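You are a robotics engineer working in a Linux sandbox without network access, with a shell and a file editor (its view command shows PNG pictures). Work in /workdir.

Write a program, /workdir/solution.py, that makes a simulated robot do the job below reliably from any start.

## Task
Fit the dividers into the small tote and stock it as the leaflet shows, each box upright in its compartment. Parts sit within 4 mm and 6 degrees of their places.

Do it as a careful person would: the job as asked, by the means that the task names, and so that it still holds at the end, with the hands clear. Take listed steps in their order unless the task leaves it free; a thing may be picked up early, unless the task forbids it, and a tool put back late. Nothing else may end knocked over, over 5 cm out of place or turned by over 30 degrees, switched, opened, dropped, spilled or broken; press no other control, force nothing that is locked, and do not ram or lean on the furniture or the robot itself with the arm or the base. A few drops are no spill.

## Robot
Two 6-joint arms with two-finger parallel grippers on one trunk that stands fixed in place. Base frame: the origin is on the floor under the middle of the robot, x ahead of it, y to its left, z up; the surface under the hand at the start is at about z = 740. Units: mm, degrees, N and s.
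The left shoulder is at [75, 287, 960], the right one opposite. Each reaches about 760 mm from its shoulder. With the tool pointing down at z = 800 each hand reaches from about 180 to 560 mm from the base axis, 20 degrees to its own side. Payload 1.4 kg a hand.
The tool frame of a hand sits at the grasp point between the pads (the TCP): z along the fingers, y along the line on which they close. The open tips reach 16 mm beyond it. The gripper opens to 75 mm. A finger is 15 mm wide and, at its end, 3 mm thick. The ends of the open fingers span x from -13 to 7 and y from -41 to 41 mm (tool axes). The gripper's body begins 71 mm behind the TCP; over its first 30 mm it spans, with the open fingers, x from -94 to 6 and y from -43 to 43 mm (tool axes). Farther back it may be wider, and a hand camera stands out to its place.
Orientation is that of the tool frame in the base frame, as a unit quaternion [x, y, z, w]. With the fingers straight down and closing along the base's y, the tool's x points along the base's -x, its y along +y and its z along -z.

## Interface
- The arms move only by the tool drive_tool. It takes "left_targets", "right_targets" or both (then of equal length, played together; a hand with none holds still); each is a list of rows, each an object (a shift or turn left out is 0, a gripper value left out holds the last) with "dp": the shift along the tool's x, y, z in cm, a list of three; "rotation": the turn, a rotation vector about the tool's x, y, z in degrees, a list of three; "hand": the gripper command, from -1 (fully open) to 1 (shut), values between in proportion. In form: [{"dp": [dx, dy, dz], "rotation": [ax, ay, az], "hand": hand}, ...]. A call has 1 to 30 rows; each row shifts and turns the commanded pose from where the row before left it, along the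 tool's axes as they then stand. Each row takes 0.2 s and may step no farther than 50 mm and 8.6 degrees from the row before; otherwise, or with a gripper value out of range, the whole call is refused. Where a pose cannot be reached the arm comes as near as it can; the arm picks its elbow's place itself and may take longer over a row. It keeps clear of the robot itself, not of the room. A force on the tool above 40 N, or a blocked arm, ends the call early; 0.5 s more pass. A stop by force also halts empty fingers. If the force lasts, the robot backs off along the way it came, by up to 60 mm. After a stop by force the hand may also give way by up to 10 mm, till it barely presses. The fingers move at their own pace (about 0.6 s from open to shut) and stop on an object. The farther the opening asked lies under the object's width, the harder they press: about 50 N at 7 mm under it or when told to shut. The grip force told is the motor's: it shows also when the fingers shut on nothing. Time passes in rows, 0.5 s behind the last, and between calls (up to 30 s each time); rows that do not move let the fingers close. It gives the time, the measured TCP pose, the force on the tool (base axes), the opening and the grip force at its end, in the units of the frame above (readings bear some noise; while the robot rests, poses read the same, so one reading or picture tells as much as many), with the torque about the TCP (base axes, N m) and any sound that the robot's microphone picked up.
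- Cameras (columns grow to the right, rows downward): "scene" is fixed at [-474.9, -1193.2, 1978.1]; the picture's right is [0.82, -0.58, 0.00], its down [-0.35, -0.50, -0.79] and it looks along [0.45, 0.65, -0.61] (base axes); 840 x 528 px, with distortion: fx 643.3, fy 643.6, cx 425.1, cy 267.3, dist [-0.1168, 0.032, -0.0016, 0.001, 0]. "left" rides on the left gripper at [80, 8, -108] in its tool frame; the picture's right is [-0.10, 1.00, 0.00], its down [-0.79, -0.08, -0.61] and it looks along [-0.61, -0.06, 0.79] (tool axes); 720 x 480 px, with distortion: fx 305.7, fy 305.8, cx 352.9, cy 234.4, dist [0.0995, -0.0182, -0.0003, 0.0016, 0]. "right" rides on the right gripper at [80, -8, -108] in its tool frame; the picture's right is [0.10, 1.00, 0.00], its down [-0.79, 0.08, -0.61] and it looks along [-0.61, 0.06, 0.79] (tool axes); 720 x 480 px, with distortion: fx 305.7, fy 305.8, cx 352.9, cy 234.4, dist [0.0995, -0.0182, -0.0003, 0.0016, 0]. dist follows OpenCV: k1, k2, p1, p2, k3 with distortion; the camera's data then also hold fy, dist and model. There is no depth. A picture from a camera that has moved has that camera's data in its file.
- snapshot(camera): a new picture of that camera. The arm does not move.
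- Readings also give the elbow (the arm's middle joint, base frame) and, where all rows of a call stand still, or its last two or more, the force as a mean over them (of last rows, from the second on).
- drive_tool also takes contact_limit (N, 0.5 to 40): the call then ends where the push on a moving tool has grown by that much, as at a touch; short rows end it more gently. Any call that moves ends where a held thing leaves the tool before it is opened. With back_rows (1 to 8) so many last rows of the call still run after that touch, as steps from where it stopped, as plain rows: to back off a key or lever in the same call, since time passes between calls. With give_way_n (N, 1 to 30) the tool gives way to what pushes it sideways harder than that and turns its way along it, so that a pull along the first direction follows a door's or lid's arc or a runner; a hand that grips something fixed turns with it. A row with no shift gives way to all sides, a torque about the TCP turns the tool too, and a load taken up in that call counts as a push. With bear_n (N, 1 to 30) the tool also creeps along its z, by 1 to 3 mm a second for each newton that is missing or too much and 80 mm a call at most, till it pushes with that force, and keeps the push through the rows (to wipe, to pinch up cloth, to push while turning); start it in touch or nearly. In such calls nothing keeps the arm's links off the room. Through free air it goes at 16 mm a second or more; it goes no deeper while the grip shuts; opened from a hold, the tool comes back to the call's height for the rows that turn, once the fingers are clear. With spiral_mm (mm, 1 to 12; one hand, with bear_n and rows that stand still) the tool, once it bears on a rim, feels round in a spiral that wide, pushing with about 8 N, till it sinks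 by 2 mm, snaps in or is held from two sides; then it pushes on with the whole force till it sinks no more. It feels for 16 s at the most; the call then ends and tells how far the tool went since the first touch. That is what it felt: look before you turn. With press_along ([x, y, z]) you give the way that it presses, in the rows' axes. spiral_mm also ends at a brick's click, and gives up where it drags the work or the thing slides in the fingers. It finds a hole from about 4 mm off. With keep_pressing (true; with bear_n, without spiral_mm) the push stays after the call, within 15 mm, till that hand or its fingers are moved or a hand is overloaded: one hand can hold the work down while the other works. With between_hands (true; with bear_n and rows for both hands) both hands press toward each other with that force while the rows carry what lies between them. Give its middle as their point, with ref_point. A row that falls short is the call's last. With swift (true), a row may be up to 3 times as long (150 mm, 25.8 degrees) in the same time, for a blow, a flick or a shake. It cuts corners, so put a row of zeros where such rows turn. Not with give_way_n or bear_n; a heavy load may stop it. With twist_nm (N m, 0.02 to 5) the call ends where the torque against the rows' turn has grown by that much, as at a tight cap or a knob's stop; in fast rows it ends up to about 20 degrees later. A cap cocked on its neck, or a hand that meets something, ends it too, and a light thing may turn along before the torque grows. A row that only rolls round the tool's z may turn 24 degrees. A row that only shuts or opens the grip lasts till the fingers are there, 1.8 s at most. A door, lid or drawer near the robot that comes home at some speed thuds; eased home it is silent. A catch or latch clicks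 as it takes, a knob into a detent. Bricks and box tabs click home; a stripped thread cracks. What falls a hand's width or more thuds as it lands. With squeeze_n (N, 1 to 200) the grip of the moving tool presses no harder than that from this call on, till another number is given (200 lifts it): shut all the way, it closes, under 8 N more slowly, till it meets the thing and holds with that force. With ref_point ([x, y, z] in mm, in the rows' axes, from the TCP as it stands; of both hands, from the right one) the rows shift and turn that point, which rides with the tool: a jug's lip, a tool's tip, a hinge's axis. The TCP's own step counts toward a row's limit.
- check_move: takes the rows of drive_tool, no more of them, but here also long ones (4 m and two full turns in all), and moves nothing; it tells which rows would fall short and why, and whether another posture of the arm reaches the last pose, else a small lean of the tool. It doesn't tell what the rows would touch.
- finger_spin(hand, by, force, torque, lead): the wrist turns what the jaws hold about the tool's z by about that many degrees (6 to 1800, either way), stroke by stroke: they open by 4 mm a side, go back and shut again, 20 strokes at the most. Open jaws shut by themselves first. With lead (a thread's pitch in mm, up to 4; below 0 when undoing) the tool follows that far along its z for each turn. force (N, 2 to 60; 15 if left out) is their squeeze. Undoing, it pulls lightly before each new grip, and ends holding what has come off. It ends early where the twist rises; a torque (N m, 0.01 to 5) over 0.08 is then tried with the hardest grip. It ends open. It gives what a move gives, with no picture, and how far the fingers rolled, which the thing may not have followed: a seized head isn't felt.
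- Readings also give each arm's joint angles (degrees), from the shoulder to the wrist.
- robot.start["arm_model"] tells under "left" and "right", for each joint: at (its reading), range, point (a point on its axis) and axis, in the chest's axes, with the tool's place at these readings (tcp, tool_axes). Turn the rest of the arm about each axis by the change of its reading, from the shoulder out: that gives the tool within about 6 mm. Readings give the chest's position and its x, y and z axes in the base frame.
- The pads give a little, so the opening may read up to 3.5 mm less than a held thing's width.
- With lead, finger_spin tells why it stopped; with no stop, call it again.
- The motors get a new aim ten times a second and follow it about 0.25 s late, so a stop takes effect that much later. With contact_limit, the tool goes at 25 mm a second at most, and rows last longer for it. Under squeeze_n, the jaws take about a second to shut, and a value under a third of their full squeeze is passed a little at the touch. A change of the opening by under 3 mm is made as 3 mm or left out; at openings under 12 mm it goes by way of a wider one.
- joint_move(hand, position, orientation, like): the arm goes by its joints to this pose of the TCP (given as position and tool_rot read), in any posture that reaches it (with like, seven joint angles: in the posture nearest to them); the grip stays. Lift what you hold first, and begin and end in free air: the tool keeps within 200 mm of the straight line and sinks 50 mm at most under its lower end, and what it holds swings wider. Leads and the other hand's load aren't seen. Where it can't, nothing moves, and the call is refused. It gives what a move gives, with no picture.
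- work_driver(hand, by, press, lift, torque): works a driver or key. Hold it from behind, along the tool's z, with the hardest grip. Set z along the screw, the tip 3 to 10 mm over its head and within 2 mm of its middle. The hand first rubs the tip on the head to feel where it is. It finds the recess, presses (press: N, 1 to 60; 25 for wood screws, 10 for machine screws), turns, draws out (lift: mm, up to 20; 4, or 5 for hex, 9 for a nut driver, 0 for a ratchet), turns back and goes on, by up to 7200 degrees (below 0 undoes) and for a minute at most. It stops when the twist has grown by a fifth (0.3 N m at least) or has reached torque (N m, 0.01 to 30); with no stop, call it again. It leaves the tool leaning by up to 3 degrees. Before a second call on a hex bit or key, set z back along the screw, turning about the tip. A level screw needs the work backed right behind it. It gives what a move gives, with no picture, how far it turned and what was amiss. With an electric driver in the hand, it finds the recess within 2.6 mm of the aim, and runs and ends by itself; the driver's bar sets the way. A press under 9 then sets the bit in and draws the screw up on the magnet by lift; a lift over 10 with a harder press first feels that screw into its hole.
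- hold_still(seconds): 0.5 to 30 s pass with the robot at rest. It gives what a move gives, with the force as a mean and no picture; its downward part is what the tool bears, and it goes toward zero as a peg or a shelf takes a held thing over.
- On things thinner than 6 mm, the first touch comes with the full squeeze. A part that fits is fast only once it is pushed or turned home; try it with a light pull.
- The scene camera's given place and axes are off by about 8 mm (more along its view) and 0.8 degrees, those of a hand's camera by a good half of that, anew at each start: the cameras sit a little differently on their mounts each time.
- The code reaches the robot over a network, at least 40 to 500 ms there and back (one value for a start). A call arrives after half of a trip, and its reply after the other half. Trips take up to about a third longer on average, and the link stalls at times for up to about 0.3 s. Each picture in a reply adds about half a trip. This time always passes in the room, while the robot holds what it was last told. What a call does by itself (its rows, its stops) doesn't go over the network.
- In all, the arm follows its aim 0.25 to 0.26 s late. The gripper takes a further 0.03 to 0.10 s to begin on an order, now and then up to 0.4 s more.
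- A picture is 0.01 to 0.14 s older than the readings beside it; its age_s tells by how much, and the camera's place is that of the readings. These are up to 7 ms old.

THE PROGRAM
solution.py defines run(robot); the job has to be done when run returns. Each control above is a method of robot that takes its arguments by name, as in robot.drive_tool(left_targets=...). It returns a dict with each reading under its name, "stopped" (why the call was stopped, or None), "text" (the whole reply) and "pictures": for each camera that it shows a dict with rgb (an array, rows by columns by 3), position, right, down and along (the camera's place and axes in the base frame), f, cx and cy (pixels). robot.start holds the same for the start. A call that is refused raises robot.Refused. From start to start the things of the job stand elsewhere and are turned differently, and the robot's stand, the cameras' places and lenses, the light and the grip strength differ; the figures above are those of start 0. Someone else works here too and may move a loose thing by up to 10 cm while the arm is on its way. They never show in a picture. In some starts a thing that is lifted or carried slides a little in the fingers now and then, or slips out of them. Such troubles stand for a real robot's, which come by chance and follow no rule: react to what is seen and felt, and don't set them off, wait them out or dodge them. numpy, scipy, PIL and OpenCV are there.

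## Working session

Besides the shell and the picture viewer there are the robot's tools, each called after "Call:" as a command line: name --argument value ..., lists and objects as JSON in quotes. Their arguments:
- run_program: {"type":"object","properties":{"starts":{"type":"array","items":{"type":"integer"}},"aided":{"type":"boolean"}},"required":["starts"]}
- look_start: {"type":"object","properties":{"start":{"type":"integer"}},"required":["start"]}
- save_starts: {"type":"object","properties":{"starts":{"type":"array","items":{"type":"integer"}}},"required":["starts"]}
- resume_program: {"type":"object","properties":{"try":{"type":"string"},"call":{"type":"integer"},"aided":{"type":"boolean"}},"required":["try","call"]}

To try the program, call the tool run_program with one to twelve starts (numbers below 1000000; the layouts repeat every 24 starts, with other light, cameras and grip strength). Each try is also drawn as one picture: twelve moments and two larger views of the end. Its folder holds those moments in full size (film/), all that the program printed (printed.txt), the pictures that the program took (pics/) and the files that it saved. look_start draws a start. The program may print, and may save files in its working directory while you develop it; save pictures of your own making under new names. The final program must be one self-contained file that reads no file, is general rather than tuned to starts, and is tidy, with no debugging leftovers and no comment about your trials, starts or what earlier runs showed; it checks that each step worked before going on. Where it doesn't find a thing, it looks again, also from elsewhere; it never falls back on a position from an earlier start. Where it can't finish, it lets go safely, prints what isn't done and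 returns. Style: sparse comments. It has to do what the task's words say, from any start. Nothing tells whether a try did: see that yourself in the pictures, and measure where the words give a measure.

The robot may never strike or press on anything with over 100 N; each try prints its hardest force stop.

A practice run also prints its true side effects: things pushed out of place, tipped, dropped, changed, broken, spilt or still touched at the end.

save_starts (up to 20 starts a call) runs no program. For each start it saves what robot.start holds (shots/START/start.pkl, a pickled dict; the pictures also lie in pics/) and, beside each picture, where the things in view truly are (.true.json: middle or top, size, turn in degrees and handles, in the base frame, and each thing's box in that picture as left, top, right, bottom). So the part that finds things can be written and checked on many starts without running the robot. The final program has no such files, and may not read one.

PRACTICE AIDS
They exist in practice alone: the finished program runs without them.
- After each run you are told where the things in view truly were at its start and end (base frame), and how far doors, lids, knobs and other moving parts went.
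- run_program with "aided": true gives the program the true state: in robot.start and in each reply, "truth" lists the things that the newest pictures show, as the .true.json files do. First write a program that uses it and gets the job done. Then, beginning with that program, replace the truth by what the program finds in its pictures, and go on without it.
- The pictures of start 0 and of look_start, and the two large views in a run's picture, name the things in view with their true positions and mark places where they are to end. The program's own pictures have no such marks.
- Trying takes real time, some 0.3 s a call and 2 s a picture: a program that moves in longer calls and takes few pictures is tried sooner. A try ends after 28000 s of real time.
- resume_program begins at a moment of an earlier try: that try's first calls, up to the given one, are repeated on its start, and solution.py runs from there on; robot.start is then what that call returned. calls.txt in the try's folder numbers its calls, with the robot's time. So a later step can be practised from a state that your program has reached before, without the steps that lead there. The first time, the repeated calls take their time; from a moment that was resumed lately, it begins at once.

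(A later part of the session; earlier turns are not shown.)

```bash
cd /workdir && cat mod/f_world.py
```

```text
# ---------------------------------------------------------------- seeing

COUNTS = {"tote": 1, "leaflet": 1, "long": 2, "short": 3,
          "blue": 2, "pink": 1, "red": 2, "orange": 2, "purple": 2, "green": 2}


def moved_edges(T, edges):
    return np.concatenate([apply(T, edges[:, :1]), edges[:, 1:] @ T[:3, :3].T], 1)


def thinned(rows, count):
    return rows[np.linspace(0, len(rows) - 1, min(count, len(rows))).astype(int)]


def gap(points, solids, most=100):
    """The distance from each point to the nearest of the solids, up to most."""
    flat = points.reshape(-1, 3)
    nearest, low, high = np.full(len(flat), float(most)), flat.min(0), flat.max(0)
    for T, half in solids:
        middle, extent = T[:3, 3], abs(T[:3, :3]) @ half + most
        if (low < middle + extent).all() and (high > middle - extent).all():
            near = np.flatnonzero(flat[:, 2] < middle[2] + extent[2])
            beyond = abs((flat[near] - middle) @ T[:3, :3]) - half
            nearest[near] = np.minimum(nearest[near], norm(np.maximum(beyond, 0)) + np.minimum(beyond.max(-1), 0))
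    return nearest.reshape(points.shape[:-1])


class World:
    def __init__(self, state, arms):
        self.state, self.arms, self.things = state, arms, []
        self.notes = []
        self.leads, self.stands, self.surveyed = [], {}, False
        self.album, self.ignorance = [], state.copy()

    @property
    def tote(self):
        return self.of_kind("tote")[0]

    def over_tote(self, points):
        return np.any([(abs(apply(inverse(tote.pose()), np.atleast_2d(points))[:, :2]) < tote.shape.half[:2]).all(1)
                       for tote in self.of_kind("tote")], 0)

    def missing(self):
        return [kind for kind, count in COUNTS.items() if len(self.of_kind(kind)) < count]

    def of_kind(self, kind):
        return [thing for thing in self.things if thing.kind == kind]

    def forget(self, thing):
        self.things.remove(thing)
        self.state.reset(thing.slot, 0)
        self.state.unused.append(thing.slot)

    def lose(self, thing):
        """Forgets a thing, but keeps its last place as a lead for the search."""
        if thing in self.things:
            self.leads.append((thing.kind, thing.pose()))
            self.forget(thing)

    def take_up(self, arm, thing, seen):
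        """Notes a thing, last seen so in the tool's frame, as gripped: the pads centre it and square it up."""
        seen = max(seen @ turns_of(thing.kind), key=lambda T: T[1, 1])
        normal = max([*seen[:3, :3].T, *-seen[:3, :3].T], key=lambda axis: axis[1])
        seen = Rotation.align_vectors(Y, normal)[0].as_matrix() @ seen[:3]
        thing.attach(arm, pose(seen[:, 3] * [1, 0, 1], seen[:, :3]), 0)
        thing.loosen(thing.leeway(1.2, 1, 0.55))
        for limb in self.arms:
            limb.held = thing if limb is arm else None
        if thing.kind in BOXES:
            thing.shape = thing.shape.squeezed(arm.opening)

    def set_free(self, arm, T):
        """Notes the load as let go at T. A divider that close to its place is guided by its slots."""
        thing, arm.held = arm.held, None
        thing.fallen = bool(T[2, 2] < 0.9)
        thing.shape = (FALLEN if thing.fallen else SHAPES)[thing.kind]
        if not self.over_tote(T[:3, 3]):
            thing.attach(None, T, 0)
            thing.loosen(thing.leeway(1.5, 1.5))
            return
        local = inverse(self.tote.pose()) @ T
        if thing.kind in BOXES:
            thing.attach(self.tote, local, (1.5, 1.5, 0.3, 0.2, 0.2, 1.5))
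        else:
            homes = [nearest_turn(kind, local, home) for kind, home in SLOTS
                     if kind == thing.kind and norm((home - local)[:3, 3]) < 5]
            thing.attach(self.tote, [*homes, local][0], thing.IN_SLOTS)

    def solids(self, but=()):
        return [solid for thing in self.things if thing not in but for solid in thing.solids()]

    def see(self, arm, picture):
        """Corrects the arm and the things by one picture, and returns the things that it confirms."""
        arm.moved_to(solve_joints(arm.sign, arm.camera_read(picture) @ inverse(arm.camera.anchor)))
        view = self.develop(arm, picture)
        self.album += [(arm, view, [limb.q for limb in self.arms])] * (not self.surveyed)
        return self.interpret(arm, view)

    def interpret(self, arm, view):
        if arm.finger_fits < 3 and arm.opening > 74:
            view.covered = np.zeros_like(view.covered)
            arm.finger_fits += self.track(arm, view, [arm.fingers], 0.75).get(arm.fingers, 0) > 0.75
            view.covered = self.covered(arm)
        self.view = view
        for thing in self.things:
            if not thing.held and not thing.seated:
                thing.loosen(thing.leeway(0.08, 3 / thing.shape.half.max()))
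        shares = self.locate(arm, view)
        if shares is None:
            return {}
        for thing in sorted({*shares, *self.of_kind("tote")}, key=lambda thing: (thing.kind != "tote", self.things.index(thing))):
            if not thing.rides or shares.get(self.tote, 1) > 0.5:
                shares.update(self.review(arm, view, thing))
        self.discover(arm, view, shares)
        for kind in self.missing() * self.surveyed:
            self.seek(arm, view, kind, shares)
        for thing, share in shares.items():
            if share > 0.6:
                thing.misses = 0
                self.tell_top(arm, view, thing)
            elif share < 0.35 and self.absent(arm, view, thing) and (not thing.rides or shares.get(self.tote, 0) > 0.6):
                thing.misses += 1
                if thing.misses > 1:
                    self.notes.append(("forget", thing.kind, thing.pose()[:3, 3].round(), share))
                    self.lose(thing)
        return {thing: share for thing, share in shares.items() if thing in self.things}

    def leaf_through(self, order):
        """Goes through the first pictures once more, and rates how well they are explained."""
        rating = 0
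        for arm in self.arms:
            arm.finger_fits = 0
        for arm, view, joints in (self.album[k] for k in order):
            for limb, q in zip(self.arms, joints):
                limb.moved_to(q)
            for thing in self.interpret(arm, view):
                share, _, count = self.agreement(arm, view, thing)
                rating += (share - 0.65) * min(count, 100)
        return rating

    def calibrate(self):
        """One early mismatch can mislead the filter for good, so it starts over a few times and keeps the best."""
        joints, results = [arm.q for arm in self.arms], []
        for attempt in range(4):
            if attempt:
                for thing in list(self.things):
                    self.forget(thing)
                self.state.restore(self.ignorance)
                self.leaf_through(RNG.permutation(len(self.album)))
            self.state.P[:] = self.ignorance[1] * 0.3 ** 2
            for arm in self.arms:
                arm.fingers.loosen(0.2)
            for thing in self.things:
                thing.loosen(thing.leeway(4, 2, 0.07))
            rating = self.leaf_through(RNG.permutation(len(self.album)))
            for arm, q in zip(self.arms, joints):
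                arm.moved_to(q)
            results.append((rating, self.state.copy(), list(self.state.unused), list(self.things)))
            self.ratings = [round(result[0]) for result in results]
            self.each = getattr(self, "each", []) + [[(t.kind, t.pose()) for t in self.things]]
        _, state, self.state.unused, self.things = max(results, key=lambda result: result[0])
        self.state.restore(state)

    def locate(self, arm, view):
        """Tracks all things; where most of them disagree, again with ever less trust in the arm."""
        before = self.state.copy()
        for slack in (0, 0, 0.4, 1.2):
            arm.doubt(slack)
            for thing in self.things * (not self.surveyed):
                thing.loosen(thing.leeway(4 * slack, 2 * slack))
            shares = self.track(arm, view, self.things)
            groups = collections.defaultdict(list)
            for thing in shares:
                if not thing.held:
                    groups[thing.parent or (thing.kind if thing.kind in DIVIDERS else thing)].append(thing)
            fits = [self.agreement(arm, view, *group) for group in groups.values()]
            votes = [share > 0.65 for share, _, count in fits if count >= 25]
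            if slack:
                self.notes.append(("locate", slack, votes))
            if sum(votes) >= max(len(votes) / 2, 2) or not slack and len(votes) <= 1 + sum(votes):
                return shares
            self.state.restore(before)
        return self.track(arm, view, self.things) if self.uncertainty(arm) < 4 else None

    def absent(self, arm, view, thing):
        """Whether a thing that ought to be in plain view is not there."""
        if thing.held or thing.seated or thing.kind in ("tote", "leaflet") or thing not in self.things:
            return False
        shown, tinted = self.tinted(arm, view, thing, thing.shape.skin)
        return shown.sum() >= 14 and tinted[shown].mean() < 0.25 and self.agreement(arm, view, thing)[2] >= 25

    def tell_top(self, arm, view, thing):
        """Weighs the marks of a thing that may have tumbled, and turns its frame over if they lie at the other end."""
        if thing.top_proof < 40 and thing in self.things:
            (shown, here), (shown_too, there) = (self.tinted(arm, view, thing, thing.shape.marks * mirror)
                                                 for mirror in (1, (1, 1, -1)))
            thing.top_proof += sum(there & shown & shown_too) - sum(here & shown & shown_too)
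            self.notes.append(("top", thing.kind, thing.top_proof, sum(shown & shown_too)))
            if thing.top_proof <= -5:
                thing.top_proof, thing.fallen = -thing.top_proof, True
                thing.attach(thing.parent, thing.local() @ turn(X, 180), thing.leeway(1.5, 1.5, 0.5))

    def uncertainty(self, arm):
        """By how many mm the camera may miss the best known thing."""
        rates = [self.relative(arm, thing)[1][:3] for thing in self.things if not thing.parent]
        return min([np.sqrt(np.trace(J @ self.state.P @ J.T)) for J in rates], default=99)

    def agreement(self, arm, view, *things):
        """The share of these things' edge points that agree with the picture, in all and for the worst direction,
        and how many of the points the picture tells apart."""
        sights = self.in_sight(arm, view, things)
        if not sights:
            return 0, 0, 0
        lead = things[0].pose()
        T = inverse(arm.camera.pose()) @ lead
        edges = np.concatenate([moved_edges(inverse(lead) @ thing.pose(), rows) for thing, rows in sights.items()])
        agree, axis = abs(view.edge_offsets(T, edges, 2)[0]) < 0.9, abs(edges[:, 1]).argmax(1)
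        return (agree.mean(), min([agree[axis == k].mean() for k in range(3) if sum(axis == k) >= 8], default=1),
                len(np.unique(view.lens.pixels(apply(T, edges[:, 0])) // 2.5, axis=0)))

    def review(self, arm, view, thing):
        """Fits a thing afresh, with all that rides on it, if it seems to have shifted; returns their agreements."""
        family = [thing, *(child for child in self.things if child.parent is thing)]
        share, worst, count = self.agreement(arm, view, *family)
        before, anchor, corners = self.state.copy(), thing.anchor, thing.corners()
        for sigma in thing.freedom() * (count >= 25 and not (share > 0.65 and worst > 0.35)):
            thing.attach(thing.parent, anchor if thing.seated else thing.local(), sigma)
            if thing.held and thing.parent is not arm:
                thing.parent.doubt(0.4)
            self.track(arm, view, family, 0.7)
            new_share, new_worst, new_count = self.agreement(arm, view, *family)
            better = (new_share > 0.72 and new_worst > 0.55 and new_share + new_worst > share + worst + 0.3
                      and new_count > 0.7 * count and (abs(self.state.x[thing.slot]) < 3.3 * np.add(sigma, 0.1)).all())
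            sure = better and (norm(thing.corners() - corners).max() < 4 or self.plain(arm, view, thing, 0.5))
            self.notes.append(("review", thing.kind, round(share, 2), round(worst, 2), count, round(new_share, 2), round(new_worst, 2), self.state.x[thing.slot].round(1), better, sure))
            if sure:
                break
            thing.anchor = anchor
            self.state.restore(before)
        shares = {member: self.agreement(arm, view, *(family if member is thing else [member])) for member in family}
        return {member: share for member, (share, _, count) in shares.items() if count}

    def covered(self, arm):
        return arm.lens.cover([part for limb in self.arms for part in limb.outline(arm.camera)], 5)

    def develop(self, arm, picture):
        covered = self.covered(arm)
        spots = apply(inverse(arm.camera.pose()), grid(range(200, 620, 6), range(-560, 560, 6), [TABLE]))
        at, clear = arm.lens.locate(spots, covered)
        colours = picture["rgb"][at][clear] + 1.0
        red, blue = np.log(colours[:, ::2] / colours[:, 1:2]).T
        colours = colours[(red > 0.04) & (red < 0.42) & (blue < -0.08) & (blue > -0.4) & (red - blue > 0.2)]
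        if len(colours) > 300:
            arm.table_tints.append(np.median(colours, 0))
        return View(picture["rgb"], arm.lens, covered, np.median(arm.table_tints or [TABLE_TINT], 0))

    def in_sight(self, arm, view, things):
        """The edge points of each thing that nothing hides."""
        camera, solids, sights = arm.camera.pose(), self.solids(), {}
        for thing in things:
            points = apply(thing.pose(), thing.shape.edges[:, 0])
            seen = apply(inverse(camera), points)
            nearest, farthest = thing.shape.ranges.T
            clear = view.lens.locate(seen, view.covered)[1] & (norm(seen) > nearest) & (norm(seen) < farthest)
            if clear.any():
                clear[clear] = ~hidden(camera[:3, 3], points[clear], solids)
            if clear.sum() >= 12:
                sights[thing] = thing.shape.edges[clear]
        return sights

    @staticmethod
    def relative(arm, thing):
        """A thing's pose in the camera's frame, and the rates of its twist by the state."""
        T = thing.pose()
        return inverse(arm.camera.pose()) @ T, adjoint(inverse(T)) @ (thing.jacobian() - arm.camera.jacobian())

    def align(self, arm, view, sights):
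        """Searches coarsely wherever the state is too uncertain for the fine fit to catch."""
        P = self.state.P.copy()
        relations = {thing: self.relative(arm, thing) for thing in sights}
        rates = {thing: view.edge_offsets(T, thinned(sights[thing], 20), 2)[1] @ J for thing, (T, J) in relations.items()}

        def blur(thing):
            return np.sqrt(np.mean(np.sum(rates[thing] @ P * rates[thing], 1)).clip(0))

        standing = [thing for thing in sights if not thing.held]
        for group in [standing] * (len(standing) > 1) + [[thing] for thing in sights]:
            lead = min(group, key=blur)
            if blur(lead) < 1.3 or sum(len(sights[thing]) for thing in group) < 20:
                continue
            T, J = self.relative(arm, lead)
            S = J @ P @ J.T + 1e-4 * np.eye(6)
            root = np.linalg.cholesky(S)
            edges = thinned(np.concatenate([moved_edges(inverse(lead.pose()) @ thing.pose(), sights[thing])
                                            for thing in group]), 140)
            tops = [(view.tints[thing.shape.tint], apply(inverse(lead.pose()) @ thing.pose(), thing.shape.top[::3]))
                    for thing in group if thing.kind in BOXES and not thing.fallen and not thing.held and blur(lead) > 5]

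            def score(v, tolerance):
                poses = T @ from_twist(v @ root.T)
                total = view.edge_score(poses, edges, tolerance) - 0.1 * (v ** 2).sum(1)
                for tint, points in tops:
                    at, clear = view.lens.locate(apply(poses, points), view.covered)
                    total += (clear * (tint[at] - 0.6)).mean(1) * 0.5 * len(edges) / len(group)
                return total

            count = int(np.clip(150 * blur(lead), 400, 3000))
            best = climb(score, RNG.normal(size=(2 * count, 6)) * 1.3, np.full(6, 0.5), min(3 * blur(lead), 16), count)
            found, gain = T @ from_twist(root @ best), P @ J.T @ np.linalg.inv(S)
            for _ in range(2):
                self.state.x += gain @ to_twist(inverse(self.relative(arm, lead)[0]) @ found)
            P -= gain @ J @ P

    def track(self, arm, view, things, least=0.5, search=True):
        """An iterated Kalman update from those of the things whose edges agree with the picture."""
        state, prior = self.state, self.state.x.copy()
        if search:
            self.align(arm, view, self.in_sight(arm, view, things))
        sights = self.in_sight(arm, view, things)
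        agreement = {}
        for reach in (5, 4, 3, 3, 2, 2):
            rates, weights, pulls = [], [], []
            for thing, edges in sights.items():
                T, J = self.relative(arm, thing)
                offsets, slopes = view.edge_offsets(T, edges, reach)
                agreement[thing] = np.mean(abs(offsets) < 0.45 * reach)
                if agreement[thing] > (least if reach == 2 else 0.4):
                    trust = 100 / max(len(edges), 40) * min(1, 300 / norm(T[:3, 3])) ** 2
                    w = trust * (abs(offsets) < 50) / (1 + (3 * offsets / reach) ** 2) ** 2
                    rates.append(J)
                    weights.append(slopes.T * w @ slopes @ J)
                    pulls.append(slopes.T @ (w * offsets))
            if not rates:
                state.x[:] = prior
                return agreement
            J, HJ = np.vstack(rates), np.vstack(weights)
            gain = np.linalg.solve((np.eye(len(J)) + HJ @ state.P @ J.T).T, J @ state.P).T
            state.x[:] = prior + gain @ (np.concatenate(pulls) + HJ @ (state.x - prior))
        state.P -= gain @ HJ @ state.P
        state.P[:] = (state.P + state.P.T) / 2
        return agreement

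    def tinted(self, arm, view, thing, skin):
        """Which of these points of a thing are in sight, and which have its tint."""
        T, camera = thing.pose(), arm.camera.pose()
        at, loom = view.sample(inverse(camera) @ T, skin)
        covered = hidden(camera[:3, 3], apply(T, skin[:, 0]), self.solids(but=[thing]))
        return (loom > 0) & ~covered, view.tints[thing.shape.tint][at]

    @staticmethod
    def extent(arm, view, things):
        return view.lens.cover([apply(inverse(arm.camera.pose()) @ T, half * CORNERS)
                                for thing in things for T, half in thing.solids()], 4)

    def scatter(self, arm, view, mask, turns, points, levels):
        """Middles for a turned shape at these heights that bring these points of it onto pixels of the mask,
        and which of them are worth a try."""
        camera, pixels = arm.camera.pose(), np.argwhere(mask & ~view.covered)[:, ::-1]
        if len(pixels) < 120:
            return None, np.zeros(0, bool)
        rays = view.lens.rays(pixels[RNG.integers(len(pixels), size=len(turns))]) @ camera[:3, :3].T
        points = apply(turns, points[RNG.integers(len(points), size=(len(turns), 1))])[:, 0]
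        ranges = (levels + points[:, 2] - camera[2, 3]) / np.minimum(rays[:, 2], -1e-3)
        middles = camera[:3, 3] + rays * ranges[:, None] - points
        near = ((middles[:, :2] > WORK_AREA[0]) & (middles[:, :2] < WORK_AREA[1])).all(1)
        near &= (ranges > 50) & (ranges * norm(rays) < 620)
        return middles, near & (near.mean() * len(pixels) >= 80)

    def guess_standing(self, arm, view, kind, taken):
        """The likeliest pose on the table of a thing of this kind among the pixels not yet explained."""
        shape, back = SHAPES[kind], inverse(arm.camera.pose())
        level, edges = TABLE + 6 * (kind in DIVIDERS) + shape.half[2], thinned(shape.edges, 70)
        fresh = view.tints[shape.tint] & ~taken
        yaws = RNG.uniform(-90, 90, 3000) * (0.4 if kind in ("tote", "leaflet") else 1)
        middles, near = self.scatter(arm, view, fresh, turn(Z, yaws), shape.top, level)
        if not near.any():
            return None

        def poses(v):
            return shift(v[..., 0], v[..., 1], level) @ turn(Z, v[..., 2])

        def score(v, tolerance):
            T = back @ poses(v)
            at, loom = view.sample(T, shape.skin)
            return (view.edge_score(T, edges, tolerance)
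                    + ((loom > 0) * np.where(fresh[at], 0.5, -0.8)).sum(-1) * 40 / len(shape.skin))

        sigma = np.array([5, 5, 250 / shape.half.max()])
        best = climb(score, np.column_stack([middles[:, :2], yaws])[near], sigma, 12, 500)
        return poses(best) if score(best[None], 3)[0] > 4 else None

    def guess_fallen(self, arm, view, kind):
        """Likely poses, of any tilt and height, of a thing of this kind."""
        shape, camera = FALLEN[kind], arm.camera.pose()
        edges, count = thinned(shape.edges, 80), 5000
        tint = cv2.morphologyEx(view.tints[shape.tint].astype(np.uint8), cv2.MORPH_OPEN, np.ones((3, 3), np.uint8))
        tint = cv2.morphologyEx(tint, cv2.MORPH_CLOSE, np.ones((15, 15), np.uint8)) > 0
        fresh = tint & ~self.extent(arm, view, [thing for thing in self.things
                                                if shape.tint in ("white", FALLEN[thing.kind].tint)])
        worth = np.where(fresh, 1.0, np.where(self.extent(arm, view, self.things), -0.2, -1.2))
        area = 8 * (shape.half.prod() / shape.half).sum() / len(shape.skin)
        flat = RNG.random((count, 1)) < 0.4
        turns = np.column_stack([RNG.uniform(-180, 180, count), [0, 90] + RNG.normal(0, 25, (count, 2)) * ~flat])
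        turns = pose(rotation=Rotation.from_euler("ZYX", turns, degrees=True).as_matrix())
        levels = TABLE + abs(turns[:, 2, :3]) @ shape.half + RNG.uniform(0, 90, count) * RNG.integers(2, size=count)
        middles, near = self.scatter(arm, view, fresh, turns, shape.skin[:, 0], levels)
        if not near.any():
            return
        # Each guess: the direction and the depth of the middle, and the rotation, all in the camera's frame.
        crowd = to_twist(inverse(camera) @ pose(middles[near]) @ turns[near])
        crowd[:, :2] /= crowd[:, 2:3]
        weight = area * np.median(crowd[:, 2]) ** 2 / 250

        def poses(v):
            return from_twist(np.concatenate([v[..., :2] * v[..., 2:3], v[..., 2:]], -1))

        def score(v, tolerance):
            T = poses(v)
            at, loom = view.sample(T, shape.skin)
            heights = (camera @ T)[:, 2]
            lowest = heights[:, 3] - abs(heights[:, :3]) @ shape.half - TABLE
            return (view.edge_score(T, edges, tolerance) + weight * (loom * worth[at]).sum(-1)
                    - abs(lowest - np.clip(lowest, 0, 100)))

        for _ in range(3):
            yield camera @ poses(climb(score, RNG.permutation(crowd)[:count // 2],
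                                       np.array([0.02, 0.02, 14, 9, 9, 9]), 20, 800, 9))

    def discover(self, arm, view, shares):
        """Adds the things that stand on the table in the picture and were not known there."""
        taken = self.extent(arm, view, [thing for thing, share in shares.items() if share > 0.5])
        for kind in ("purple", "blue", "green", "orange", "red", "tote", "leaflet", "long", "short"):
            misses = 0
            while misses < 2 and self.state.unused and (kind in BOXES or COUNTS[kind] > sum(
                    shares.get(thing, 1) > 0.5 for thing in self.of_kind(kind))):
                T = self.guess_standing(arm, view, kind, taken)
                if T is None:
                    break
                name = self.shade(arm, view, T) if kind == "red" else kind
                before = self.state.copy()
                thing = Thing(self.state, name, None, shift(z=SHAPES[name].half[2] - SHAPES[kind].half[2]) @ T,
                              (25, 25, 0.1, 0.05, 0.05, 10))
                inside = self.surveyed and kind in (*BOXES, *DIVIDERS) and self.over_tote(T[:3, 3])
                rivals = [other for other in self.things if self.overlap(thing, other)]
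                self.things = [other for other in self.things if other not in rivals] + [thing]
                found = not inside and self.convincing(arm, view, thing) and all(
                    not other.seated and (other.kind == name or shares.get(other, 0) < 0.5) for other in rivals)
                taken |= self.extent(arm, view, [thing])
                self.things += rivals
                if found:
                    shares[self.adopt(thing, rivals)] = 1
                else:
                    self.state.restore(before)
                    self.forget(thing)
                    misses += 1

    def seek(self, arm, view, kind, shares):
        """Looks for a missing thing in its places in the tote, and then in any pose at all."""
        if kind in ("tote", "leaflet") or not self.of_kind("tote"):
            return
        for parent, anchor in itertools.chain([(self.tote, local) for name, local in SLOTS if name == kind],
                                              ((None, T) for T in self.guess_fallen(arm, view, kind))):
            before = self.state.copy()
            thing = Thing(self.state, kind, parent, anchor, 0, fallen=not parent)
            thing.loosen(thing.freedom()[0])
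            self.things.append(thing)
            if self.convincing(arm, view, thing) and not any(self.overlap(thing, other) for other in self.things[:-1]):
                shares[self.adopt(thing, [])] = 1
                return
            self.state.restore(before)
            self.forget(thing)

    def adopt(self, thing, rivals):
        """Lets a new find take the place of what was wrongly believed to be there."""
        if self.surveyed and len(thing.shape.marks):
            thing.top_proof = 0
        if thing.kind in ("tote", "leaflet") and len(self.of_kind(thing.kind)) > 1:
            rivals = rivals + self.of_kind(thing.kind)[:1]
        for other in set(rivals):
            if other.kind == thing.kind:
                for child in self.things:
                    child.parent = thing if child.parent is other else child.parent
            self.forget(other)
        return thing

    @staticmethod
    def overlap(thing, other):
        if other.held:
            return False
        if norm(thing.pose()[:3, 3] - other.pose()[:3, 3]) < (5 if thing.seated or thing.fallen else 20):
            return other.kind != "tote"
        depth = gap(apply(thing.pose(), thing.shape.edges[:, 0] * 0.98), other.solids())
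        return (depth < (-2.5 if thing.parent or thing.fallen else 0.5)).mean() > 0.05

    def shade(self, arm, view, T):
        """Tells the red box from the pink one by its top."""
        top = grid(range(-22, 23, 3), range(-22, 23, 3), [BOXES["red"] / 2])
        at, clear = view.lens.locate(apply(inverse(arm.camera.pose()) @ T, top), view.covered)
        redness = np.percentile(view.redness[at][clear], 70) if clear.any() else 0
        self.notes.append(("shade", round(float(redness), 2)))
        return "red" if redness > 0.56 else "pink"

    def convincing(self, arm, view, thing):
        """Fits a supposed thing to the picture, and tells whether it is plainly there."""
        self.track(arm, view, [thing], 0.7, search=thing.parent is not None)
        share, worst, count = self.agreement(arm, view, thing)
        self.notes.append(("new", thing.kind, thing.pose()[:3, 3].round(), *np.round([share, worst, count], 2), False))
        if share < 0.7 or worst < 0.5 or count < 34:
            return False
        if self.plain(arm, view, thing):
            self.notes.append(("new", thing.kind, thing.pose()[:3, 3].round(), *np.round([share, worst, count], 2), True))
            return True
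        if self.plain(arm, view, thing, 0):
            self.leads.append((thing.kind, thing.pose()))
        return False

    def plain(self, arm, view, thing, rigour=1.0):
        """Whether a fitted thing has its tint, enough of it is in sight, and its edges pin it down."""
        shown, tinted = self.tinted(arm, view, thing, thing.shape.skin)
        edges, camera = self.in_sight(arm, view, [thing]).get(thing), arm.camera.pose()
        if edges is None or 2 * tinted[shown].sum() <= shown.sum() and not (thing.parent or thing.kind == "tote" and rigour < 1):
            return False
        offsets, slopes = view.edge_offsets(self.relative(arm, thing)[0], edges, 2)
        slopes = slopes[abs(offsets) < 0.9][:, thing.leeway(1, 1) > 0]
        sigma = np.sqrt(np.trace(np.linalg.inv(slopes.T @ slopes + 1e-3 * np.eye(slopes.shape[1]))[:2, :2]))
        top = apply(thing.pose(), thing.shape.skin[:, 0] if thing.fallen else thing.shape.top)
        clear = view.lens.locate(apply(inverse(camera), top), view.covered)[1]
        if thing.kind != "tote":
            clear &= ~hidden(camera[:3, 3], top, self.solids(but=[thing]))
        least = 0.6 if thing.fallen else {"tote": 0.4, "leaflet": 0.2, "long": 0.93, "short": 0.93}.get(thing.kind, 0.6)
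        return (thing.held or clear.mean() >= least * rigour) and sigma * rigour < (3 if thing.fallen else 1.5)
```

```bash
cd /workdir && cat mod/g_arm.py mod/h_job.py mod/z_debug.py
```

```text
# ---------------------------------------------------------------- moving

DITHER = np.outer([*np.linspace(2.4, 0.7, 20) * (-1) ** np.arange(20), 0], FRICTION * [1, 1, -1, 1, 1, 1])
MOST_BIAS = np.array([0.6, 1.4, 1.0, 2.5, 1.5, 1.2])
CRUISE = 868
PARKED = np.array([-35, -12, 105, 70, 90, 0.0])
# What the robot keeps clear of by its own readings: its plate, its column and the arms' feet.
TRUNK = [(shift(30, 0, 830), np.array([139, 440, 36])), (shift(0, 0, 1200), np.array([65, 65, 500])),
         *[(shift(60, y, 930), np.array([68, 68, 70])) for y in (-300, 300)]]


def way_out(T):
    """The direction in which open fingers come and go: upward along their pads, or else straight back."""
    straight = (abs(T[..., 2, 1:2]) > 0.5) | (T[..., 2, 3:] > CRUISE)
    return np.where(straight, -T[..., :3, 2], unit(Z - T[..., 2, 1:2] * T[..., :3, 1]))


class Mishap(Exception):
    """A step did not go as planned; the job takes stock and goes on."""


class Arm(Limb):
    def __init__(self, robot, state, side):
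        super().__init__(state, side, robot.start)
        self.robot, self.grip_force = robot, 0
        self.aim, self.bias, self.rows_since_sync = self.q, np.zeros(6), np.inf

    def read(self, reply):
        self.moved_to(self.joints_read(reply))
        self.opening, self.grip_force = reply[self.side + "_opening"], reply[self.side + "_finger_force"]

    def send(self, rows, **options):
        for k in range(0, len(rows), 30):
            reply = self.robot.drive_tool(**{self.side + "_targets": rows[k:k + 30]}, **options)
            self.read(reply)
            trouble = reply["stopped"] or next((key for key in reply if "out of reach" in key), None)
            if trouble:
                self.aim, self.bias, self.rows_since_sync = self.q, np.zeros(6), np.inf
                raise Mishap(f"{self.side} arm: {trouble}")
        self.rows_since_sync += len(rows)

    def resync(self):
        """Makes the commanded pose known: rows only add to it, and their errors add up."""
        T = forward(self.sign, self.aim)
        try:
            self.read(self.robot.joint_move(hand=self.side, position=T[:3, 3].tolist(),
                                            orientation=Rotation.from_matrix(T[:3, :3]).as_quat().tolist(),
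                                            like=np.insert(self.aim, 2, 0).tolist()))
            self.rows_since_sync = 0
        except self.robot.Refused:
            note("REFUSED resync")
            pass

    def drive(self, waypoints, speed=40, **options):
        """Goes through joint waypoints, in rows of at most speed mm."""
        if self.rows_since_sync == np.inf:
            self.resync()
        path = [self.aim]
        for q in waypoints:
            way = forward(self.sign, np.linspace(path[-1], q, 9))
            steps = to_twist(inverse(way[:-1]) @ way[1:])
            count = 8 * max(norm(steps[:, :3]).max() / speed, norm(steps[:, 3:]).max() / min(speed / 5, 8))
            path += list(np.linspace(path[-1], q, 1 + max(1, int(np.ceil(count))))[1:])
        poses = forward(self.sign, np.array(path))
        self.aim = path[-1]
        self.send([{"dp": (step[:3] / 10).tolist(), "rotation": step[3:].tolist()}
                   for step in to_twist(inverse(poses[:-1]) @ poses[1:])], **options)

    def set_opening(self, opening, **options):
        self.send([{"hand": float(np.clip(1 - opening / 37.5, -1, 1))}, {}], **options)

    def reach(self, T):
        q = self.joints_for(T)
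        if np.min(joint_margin(q)) < -0.5:
            raise Mishap(f"out of the {self.side} arm's reach")
        return q

    def raised(self, T, height, direction=Z):
        """The pose off T by that height, or as far as the arm reaches."""
        rises = pose(np.outer(np.linspace(0, height, 25), direction)) @ T
        return rises[np.cumprod(joint_margin(self.joints_for(rises[1:])) > 2).sum()]

    def glide(self, T, speed=15, dither=DITHER, free=True, **options):
        """Goes in a straight line, leading each joint by its friction, and comes to rest there."""
        start = self.pose()
        twist = to_twist(inverse(start) @ T)
        count = int(np.ceil(max(norm(twist[:3]) / speed, norm(twist[3:]) * 5 / speed, 1)))
        line = np.vstack([self.q, self.reach(start @ from_twist(np.arange(1, count + 1)[:, None] / count * twist))])
        lead = FRICTION * np.clip(np.diff(line, axis=0) / 0.2, -1, 1) * 0.8
        self.drive([*(line[1:] + lead + self.bias), *(line[-1] + self.bias + dither)], **options)
        if len(dither) and free:
            self.learn(line[-1])

    def settle(self, T):
        """Shakes the joints free of their friction at a pose nearby."""
        q = self.reach(T)
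        self.drive(q + self.bias + DITHER)
        self.learn(q)

    def learn(self, q):
        """Takes a part of the miss into the bias; less of what mere friction may explain."""
        miss = np.clip(q - self.q, -2.5 * FRICTION, 2.5 * FRICTION)
        self.bias = np.clip(self.bias + 0.8 * miss - 0.4 * np.clip(miss, -FRICTION, FRICTION), -MOST_BIAS, MOST_BIAS)

    def lift(self, height, direction=Z, speed=15):
        self.glide(self.raised(self.pose(), height, direction), speed, DITHER[:0])

    def withdraw(self):
        """Takes the open fingers away from what stands between them."""
        self.bias, direction = np.zeros(6), way_out(self.pose())
        self.lift(26, direction, 8)
        self.lift(max(CRUISE - self.pose()[2, 3], 35), direction)

    def clearance(self, q, solids, opening=None, load=None, between=(), other=None):
        """The room in mm around the arm at each row of joints; the fingers may touch the solids between them."""
        q, opening = np.atleast_2d(q), self.opening if opening is None else opening
        slight = np.concatenate([finger_points(opening, side) for side in (-1, 1)] + ([] if load is None else [load]), -2)
        true, read = self.frames(q), with_tool(link_frames(self.sign, q))
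        centres, points = self.ball_centres(true), apply(true[:, 6], slight)
        radii, hand = self.balls[:, 3] + np.where(self.links < 3, 10, 4), self.links > 2
        rooms = [np.minimum(gap(centres, [*solids, *between]), centres[..., 2] - TABLE) - radii,
                 np.minimum(gap(points, solids, 35), points[..., 2] - TABLE),
                 gap(self.ball_centres(read)[:, hand], TRUNK) - radii[hand] + 10,
                 gap(apply(read[:, 6], slight), TRUNK, 35)]
        if other is not None:
            rooms.append((norm(centres[:, :, None] - other[:, :3]) - other[:, 3]).min(2) - radii - 15)
            rooms.append((norm(points[:, ::3, None] - other[:, :3]) - other[:, 3]).min(2) - 15)
        return np.hstack(rooms).min(1)

    def load(self):
        return apply(self.held.local(), thinned(SHAPES[self.held.kind].edges[:, 0], 90)) if self.held else None

    def bulk(self, q=None, loaded=True):
        """Balls (x, y, z, radius) that take in the arm and, with the smallest radius, its fingers and load."""
        frames = self.frames(self.q if q is None else q)
        slight = np.vstack([finger_points(self.opening, side)[::4] for side in (-1, 1)]
                           + ([self.load()[::2]] if self.held and loaded else []))
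        return np.vstack([np.column_stack([self.ball_centres(frames), self.balls[:, 3]]),
                          np.column_stack([apply(frames[6], slight), np.full(len(slight), 4)])])

    def route(self, goal, solids, other):
        """Joint waypoints that keep the arm and its load clear on the way to the goal, or None."""
        def room(q):
            return self.clearance(q, solids, load=self.load(), other=other)

        ends = np.array([self.q, goal])
        tools, rooms = self.pose(ends), room(ends)

        def free(a, b):
            way = np.linspace(a, b, 2 + int(abs(b - a).max() / 3))
            off = norm(self.pose(way)[:, None, :3, 3] - tools[:, :3, 3])
            return (room(way) >= np.minimum((rooms - 3 + 0.15 * off).min(1), 22)).all()

        if free(self.q, goal):
            return [goal]
        inward = (self.stand.anchor[:3, 3] - tools[:, :3, 3]) * [1, 1, 0]
        for attempt in range(200):
            raised = pose(inward * RNG.uniform(-0.002 * attempt, min(0.02 * attempt, 0.5), (2, 1))
                          + Z * RNG.uniform(20, 60 + 2 * attempt, (2, 1)))
            vias = self.joints_for(raised @ tools) + RNG.normal(size=(2, 6)) * max(attempt - 30, 0) / 8
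            if joint_margin(vias).min() > 3 and free(self.q, vias[0]) and free(vias[1], goal):
                middle = vias.mean(0) + (PARKED - vias.mean(0)) * [0, 1, 1, 0, 0, 0] * RNG.uniform(0.2, 1)
                if free(*vias):
                    return [*vias, goal]
                if free(vias[0], middle) and free(middle, vias[1]):
                    return [vias[0], middle, vias[1], goal]
        return None


# ---------------------------------------------------------------- going places and looking

def slab(top):
    """The space over the whole table up to that height."""
    return shift(520, 0, TABLE), np.array([400, 800, top - TABLE])


class Cell:
    def __init__(self, robot):
        self.robot, state = robot, Filter(46)
        self.arms = [Arm(robot, state, side) for side in ("right", "left")]
        self.world = World(state, self.arms)

    def other(self, arm):
        return self.arms[arm is self.arms[0]]

    def obstacles(self, but=()):
        solids = self.world.solids(but=[*but, *(arm.held for arm in self.arms)])
        solids += [stand for kind, stand in self.world.stands.items() if kind not in but]
        if not self.world.surveyed:
            solids.append(slab(870))
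        if not self.world.of_kind("leaflet"):
            solids.append((shift(800, 0, TABLE), np.array([200, 380, 280])))
        return solids

    def travel(self, arm, goal):
        """Goes to these joints, if it can above all that someone may have moved unseen."""
        solids, other = self.obstacles(), self.other(arm).bulk()
        high = arm.clearance([arm.q, goal], [slab(828)], load=arm.load()).min() > 0
        way = high and arm.route(goal, [*solids, slab(828)], other) or arm.route(goal, solids, other)
        if not way:
            raise Mishap(f"no free way for the {arm.side} arm")
        arm.bias = arm.bias * 0.5
        arm.drive(way, 28 if arm.held else 42)
        if arm.rows_since_sync > 200:
            arm.resync()

    def park(self, arm):
        if abs(arm.aim - PARKED).max() > 1:
            self.travel(arm, PARKED)

    def look(self, arm):
        return self.world.see(arm, self.robot.snapshot(camera=arm.side)["pictures"][arm.side])

    def viewpoint(self, arm, targets, worth, ranges, other=None, count=3000):
        """Joints from which the camera has the best view; worth(eyes, visible) rates each candidate."""
        azimuth, slant = RNG.uniform(-180, 180, count), RNG.uniform(5, 60, count)
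        aims = targets[RNG.integers(len(targets), size=(count, 3))]
        aims = np.where(RNG.random((count, 1)) < 0.5, aims.mean(1), aims[:, 0])
        cameras = (pose(aims) @ turn(Z, azimuth) @ turn(X, 180 + slant) @ shift(z=-RNG.uniform(*ranges, count))
                   @ turn(Z, RNG.normal(0, 20, count)) @ turn(X, -RNG.uniform(15, 30, count)))
        joints = arm.joints_for(cameras @ inverse(arm.camera.local()))
        reached = joint_margin(joints) > 8
        joints, cameras = joints[reached], cameras[reached]
        other = self.other(arm).bulk() if other is None else other
        eyes = cameras[:, :3, 3]
        visible = arm.lens.locate(apply(inverse(cameras), targets), arm.lens.cover(arm.outline(arm.camera)[:3], 14, rim=16))[1]
        visible &= ~hidden(eyes, targets, self.world.solids(but=[limb.held for limb in self.arms]))
        sight = targets - eyes[:, None]
        for *centre, radius in other[other[:, 3] > 4]:
            along = np.clip((sight * (centre - eyes[:, None])).sum(-1) / (sight ** 2).sum(-1), 0, 1)
            visible &= norm(eyes[:, None] + along[..., None] * sight - centre) > radius + 5
        rating = worth(eyes, visible) * (1 - abs(joints - arm.q).max(1) / 900)
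        order = np.argsort(-rating)
        for best in (order[k:k + 25] for k in range(0, len(order), 25)):
            roomy = arm.clearance(joints[best], self.obstacles(), load=arm.load(), other=other) > 25
            if roomy.any():
                return joints[best[roomy][0]], rating[best[roomy][0]], visible[best[roomy][0]]
        return arm.q, 0, np.zeros(len(targets), bool)

    def inspect(self, points, arms=None, ranges=(170, 400)):
        """Looks at these points, all in one picture if it can, with the arm that sees them best."""
        def worth(eyes, visible):
            return visible.mean(1) ** 4 * (1 - norm(eyes - points.mean(0)) / 1200)

        options = [(*self.viewpoint(arm, points, worth, ranges), arm) for arm in arms or self.arms]
        q, _, _, arm = max(options, key=lambda option: option[1])
        self.travel(arm, q)
        return self.look(arm)

    def survey(self):
        """Looks over the table until everything has been seen."""
        spots = grid(range(180, 830, 45), range(-680, 580, 45), [830])
        unseen = np.ones(len(spots))

        def in_range(eyes):
            return norm(spots - eyes[:, None]) < np.minimum(500, 1.7 * (eyes[:, 2:] - 830))

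        for turn_number in range(30):
            arm = self.arms[turn_number // 4 % 2]
            searching = self.world.surveyed or turn_number >= 8
            if searching and not self.world.missing():
                break
            self.park(self.other(arm))
            leads = [lead for lead in self.world.leads if lead[0] in self.world.missing()]
            if searching and turn_number % 2 == 0 and leads:
                kind, T = leads[-1 - turn_number // 2 % len(leads)]
                self.inspect(apply(T, 1.15 * SHAPES[kind].top), ranges=(220, 450))
                continue

            def worth(eyes, visible):
                return (visible * in_range(eyes)) @ unseen

            q, _, visible = self.viewpoint(arm, spots, worth, (260, 420))
            self.travel(arm, q)
            self.look(arm)
            unseen[visible & in_range(arm.camera.pose()[None, :3, 3])[0]] *= 0.3
        self.world.surveyed = True




# ---------------------------------------------------------------- development only
import time as _time, pickle as _pickle, traceback as _tb, os as _os
np.set_printoptions(precision=2, suppress=True, linewidth=220)
_NAMES = {'small tote': 'tote', 'long divider': 'long', 'short divider': 'short', 'candle bulb box': 'blue', 'gauze box': 'pink', 'loose tea box': 'red', 'hand cream box': 'orange', 'ear plug box': 'purple', 'small battery box': 'green'}
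_D = dict(n=0, t0=_time.time(), calls=[], job=None, truth=None, sim=0)


def note(*a):
    with open('log.txt', 'a') as f:
        print(f"[{_D['n']:3d}]", *[round(float(x), 2) if isinstance(x, (float, np.floating)) else x for x in a], file=f)


def _overlay(world, arm, view, ag):
    im = np.clip(view.rgb, 0, 255).astype(np.uint8)
    cs, _ = cv2.findContours(view.covered.astype(np.uint8), cv2.RETR_LIST, cv2.CHAIN_APPROX_NONE); cv2.drawContours(im, cs, -1, (255, 0, 255), 1)
    for t, e in world.in_sight(arm, view, world.things).items():
        T = inverse(arm.camera.pose()) @ t.pose(); uv = view.lens.pixels(apply(T, e[:, 0])); o = view.edge_offsets(T, e, 2)[0]
        for p, k in zip(uv, o): cv2.circle(im, tuple((p * 16).round().astype(int)), 12, (0, 255, 0) if abs(k) < .9 else (255, 0, 0), -1, cv2.LINE_AA, 4)
        cv2.putText(im, f"{t.kind[:3]}{ag.get(t, -1):.2f}", tuple(uv.mean(0).astype(int)), 0, .4, (255, 255, 0))
    return im


_see = World.see


def _see_logged(self, arm, picture):
    self.notes = []
    t = _time.time()
    ag = _see(self, arm, picture)
    _D['n'] += 1
    note('  see', arm.side[0], round(_time.time() - t, 1), ' '.join(f'{k.kind[:3]}{"*" if k.parent in self.arms else ""}{v:.2f}' for k, v in ag.items()))
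    for k in self.notes:
        if k[-1] is not False and k[-1] is not np.False_ and k[0] != 'shade' or k[0] == 'review': note('       ', *k)
    if _os.path.exists('log.txt'):
        cv2.imwrite(f"v{_D['n']:03d}.jpg", _overlay(self, arm, self.view, ag)[..., ::-1], [1, 88])
    return ag


World.see = _see_logged


class _Recorder:
    def __init__(self, robot):
        self.robot, self.start, self.Refused = robot, robot.start, robot.Refused

    def __getattr__(self, name):
        def call(**k):
            r = getattr(self.robot, name)(**k)
            _D['calls'].append((name, k, r))
            _D['sim'] = r.get('time', _D['sim'])
            if r.get('stopped'): note('STOPPED', r['stopped'])
            snd = [l for l in r.get('text', '').split('\n') if 'sound' in l.lower() or 'hear' in l.lower()]
            if snd: note('SOUND', snd)
            return r
        return call


_run = run
_init = Job.__init__


def _init2(self, robot):
    _D['job'] = self
    _init(self, robot)


Job.__init__ = _init2


def _report():
    if not _D["job"].world.of_kind("tote"): return
    job = _D['job']
    truth = {}
    for name, k, r in _D['calls']:
        if name == 'snapshot' and r.get('truth'):
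            _D['truth'] = r['truth']
    for t in job.world.things:
        if t.parent is job.world.tote: note('FINAL', t.kind, to_twist(t.local()))
    note('FINAL tote', to_twist(job.world.tote.pose()))


def run(robot):
    cv2.setNumThreads(1)
    try:
        _run(_Recorder(robot))
        _report()
    except Exception:
        note(_tb.format_exc())
        print(_tb.format_exc()[-500:])
    finally:
        print('pictures', _D['n'], 'calls', len(_D['calls']), 'sim', _D['sim'], 'real', round(_time.time() - _D['t0']))
        _pickle.dump(dict(start=robot.start, calls=_D['calls']), open('log.pkl', 'wb'))
```

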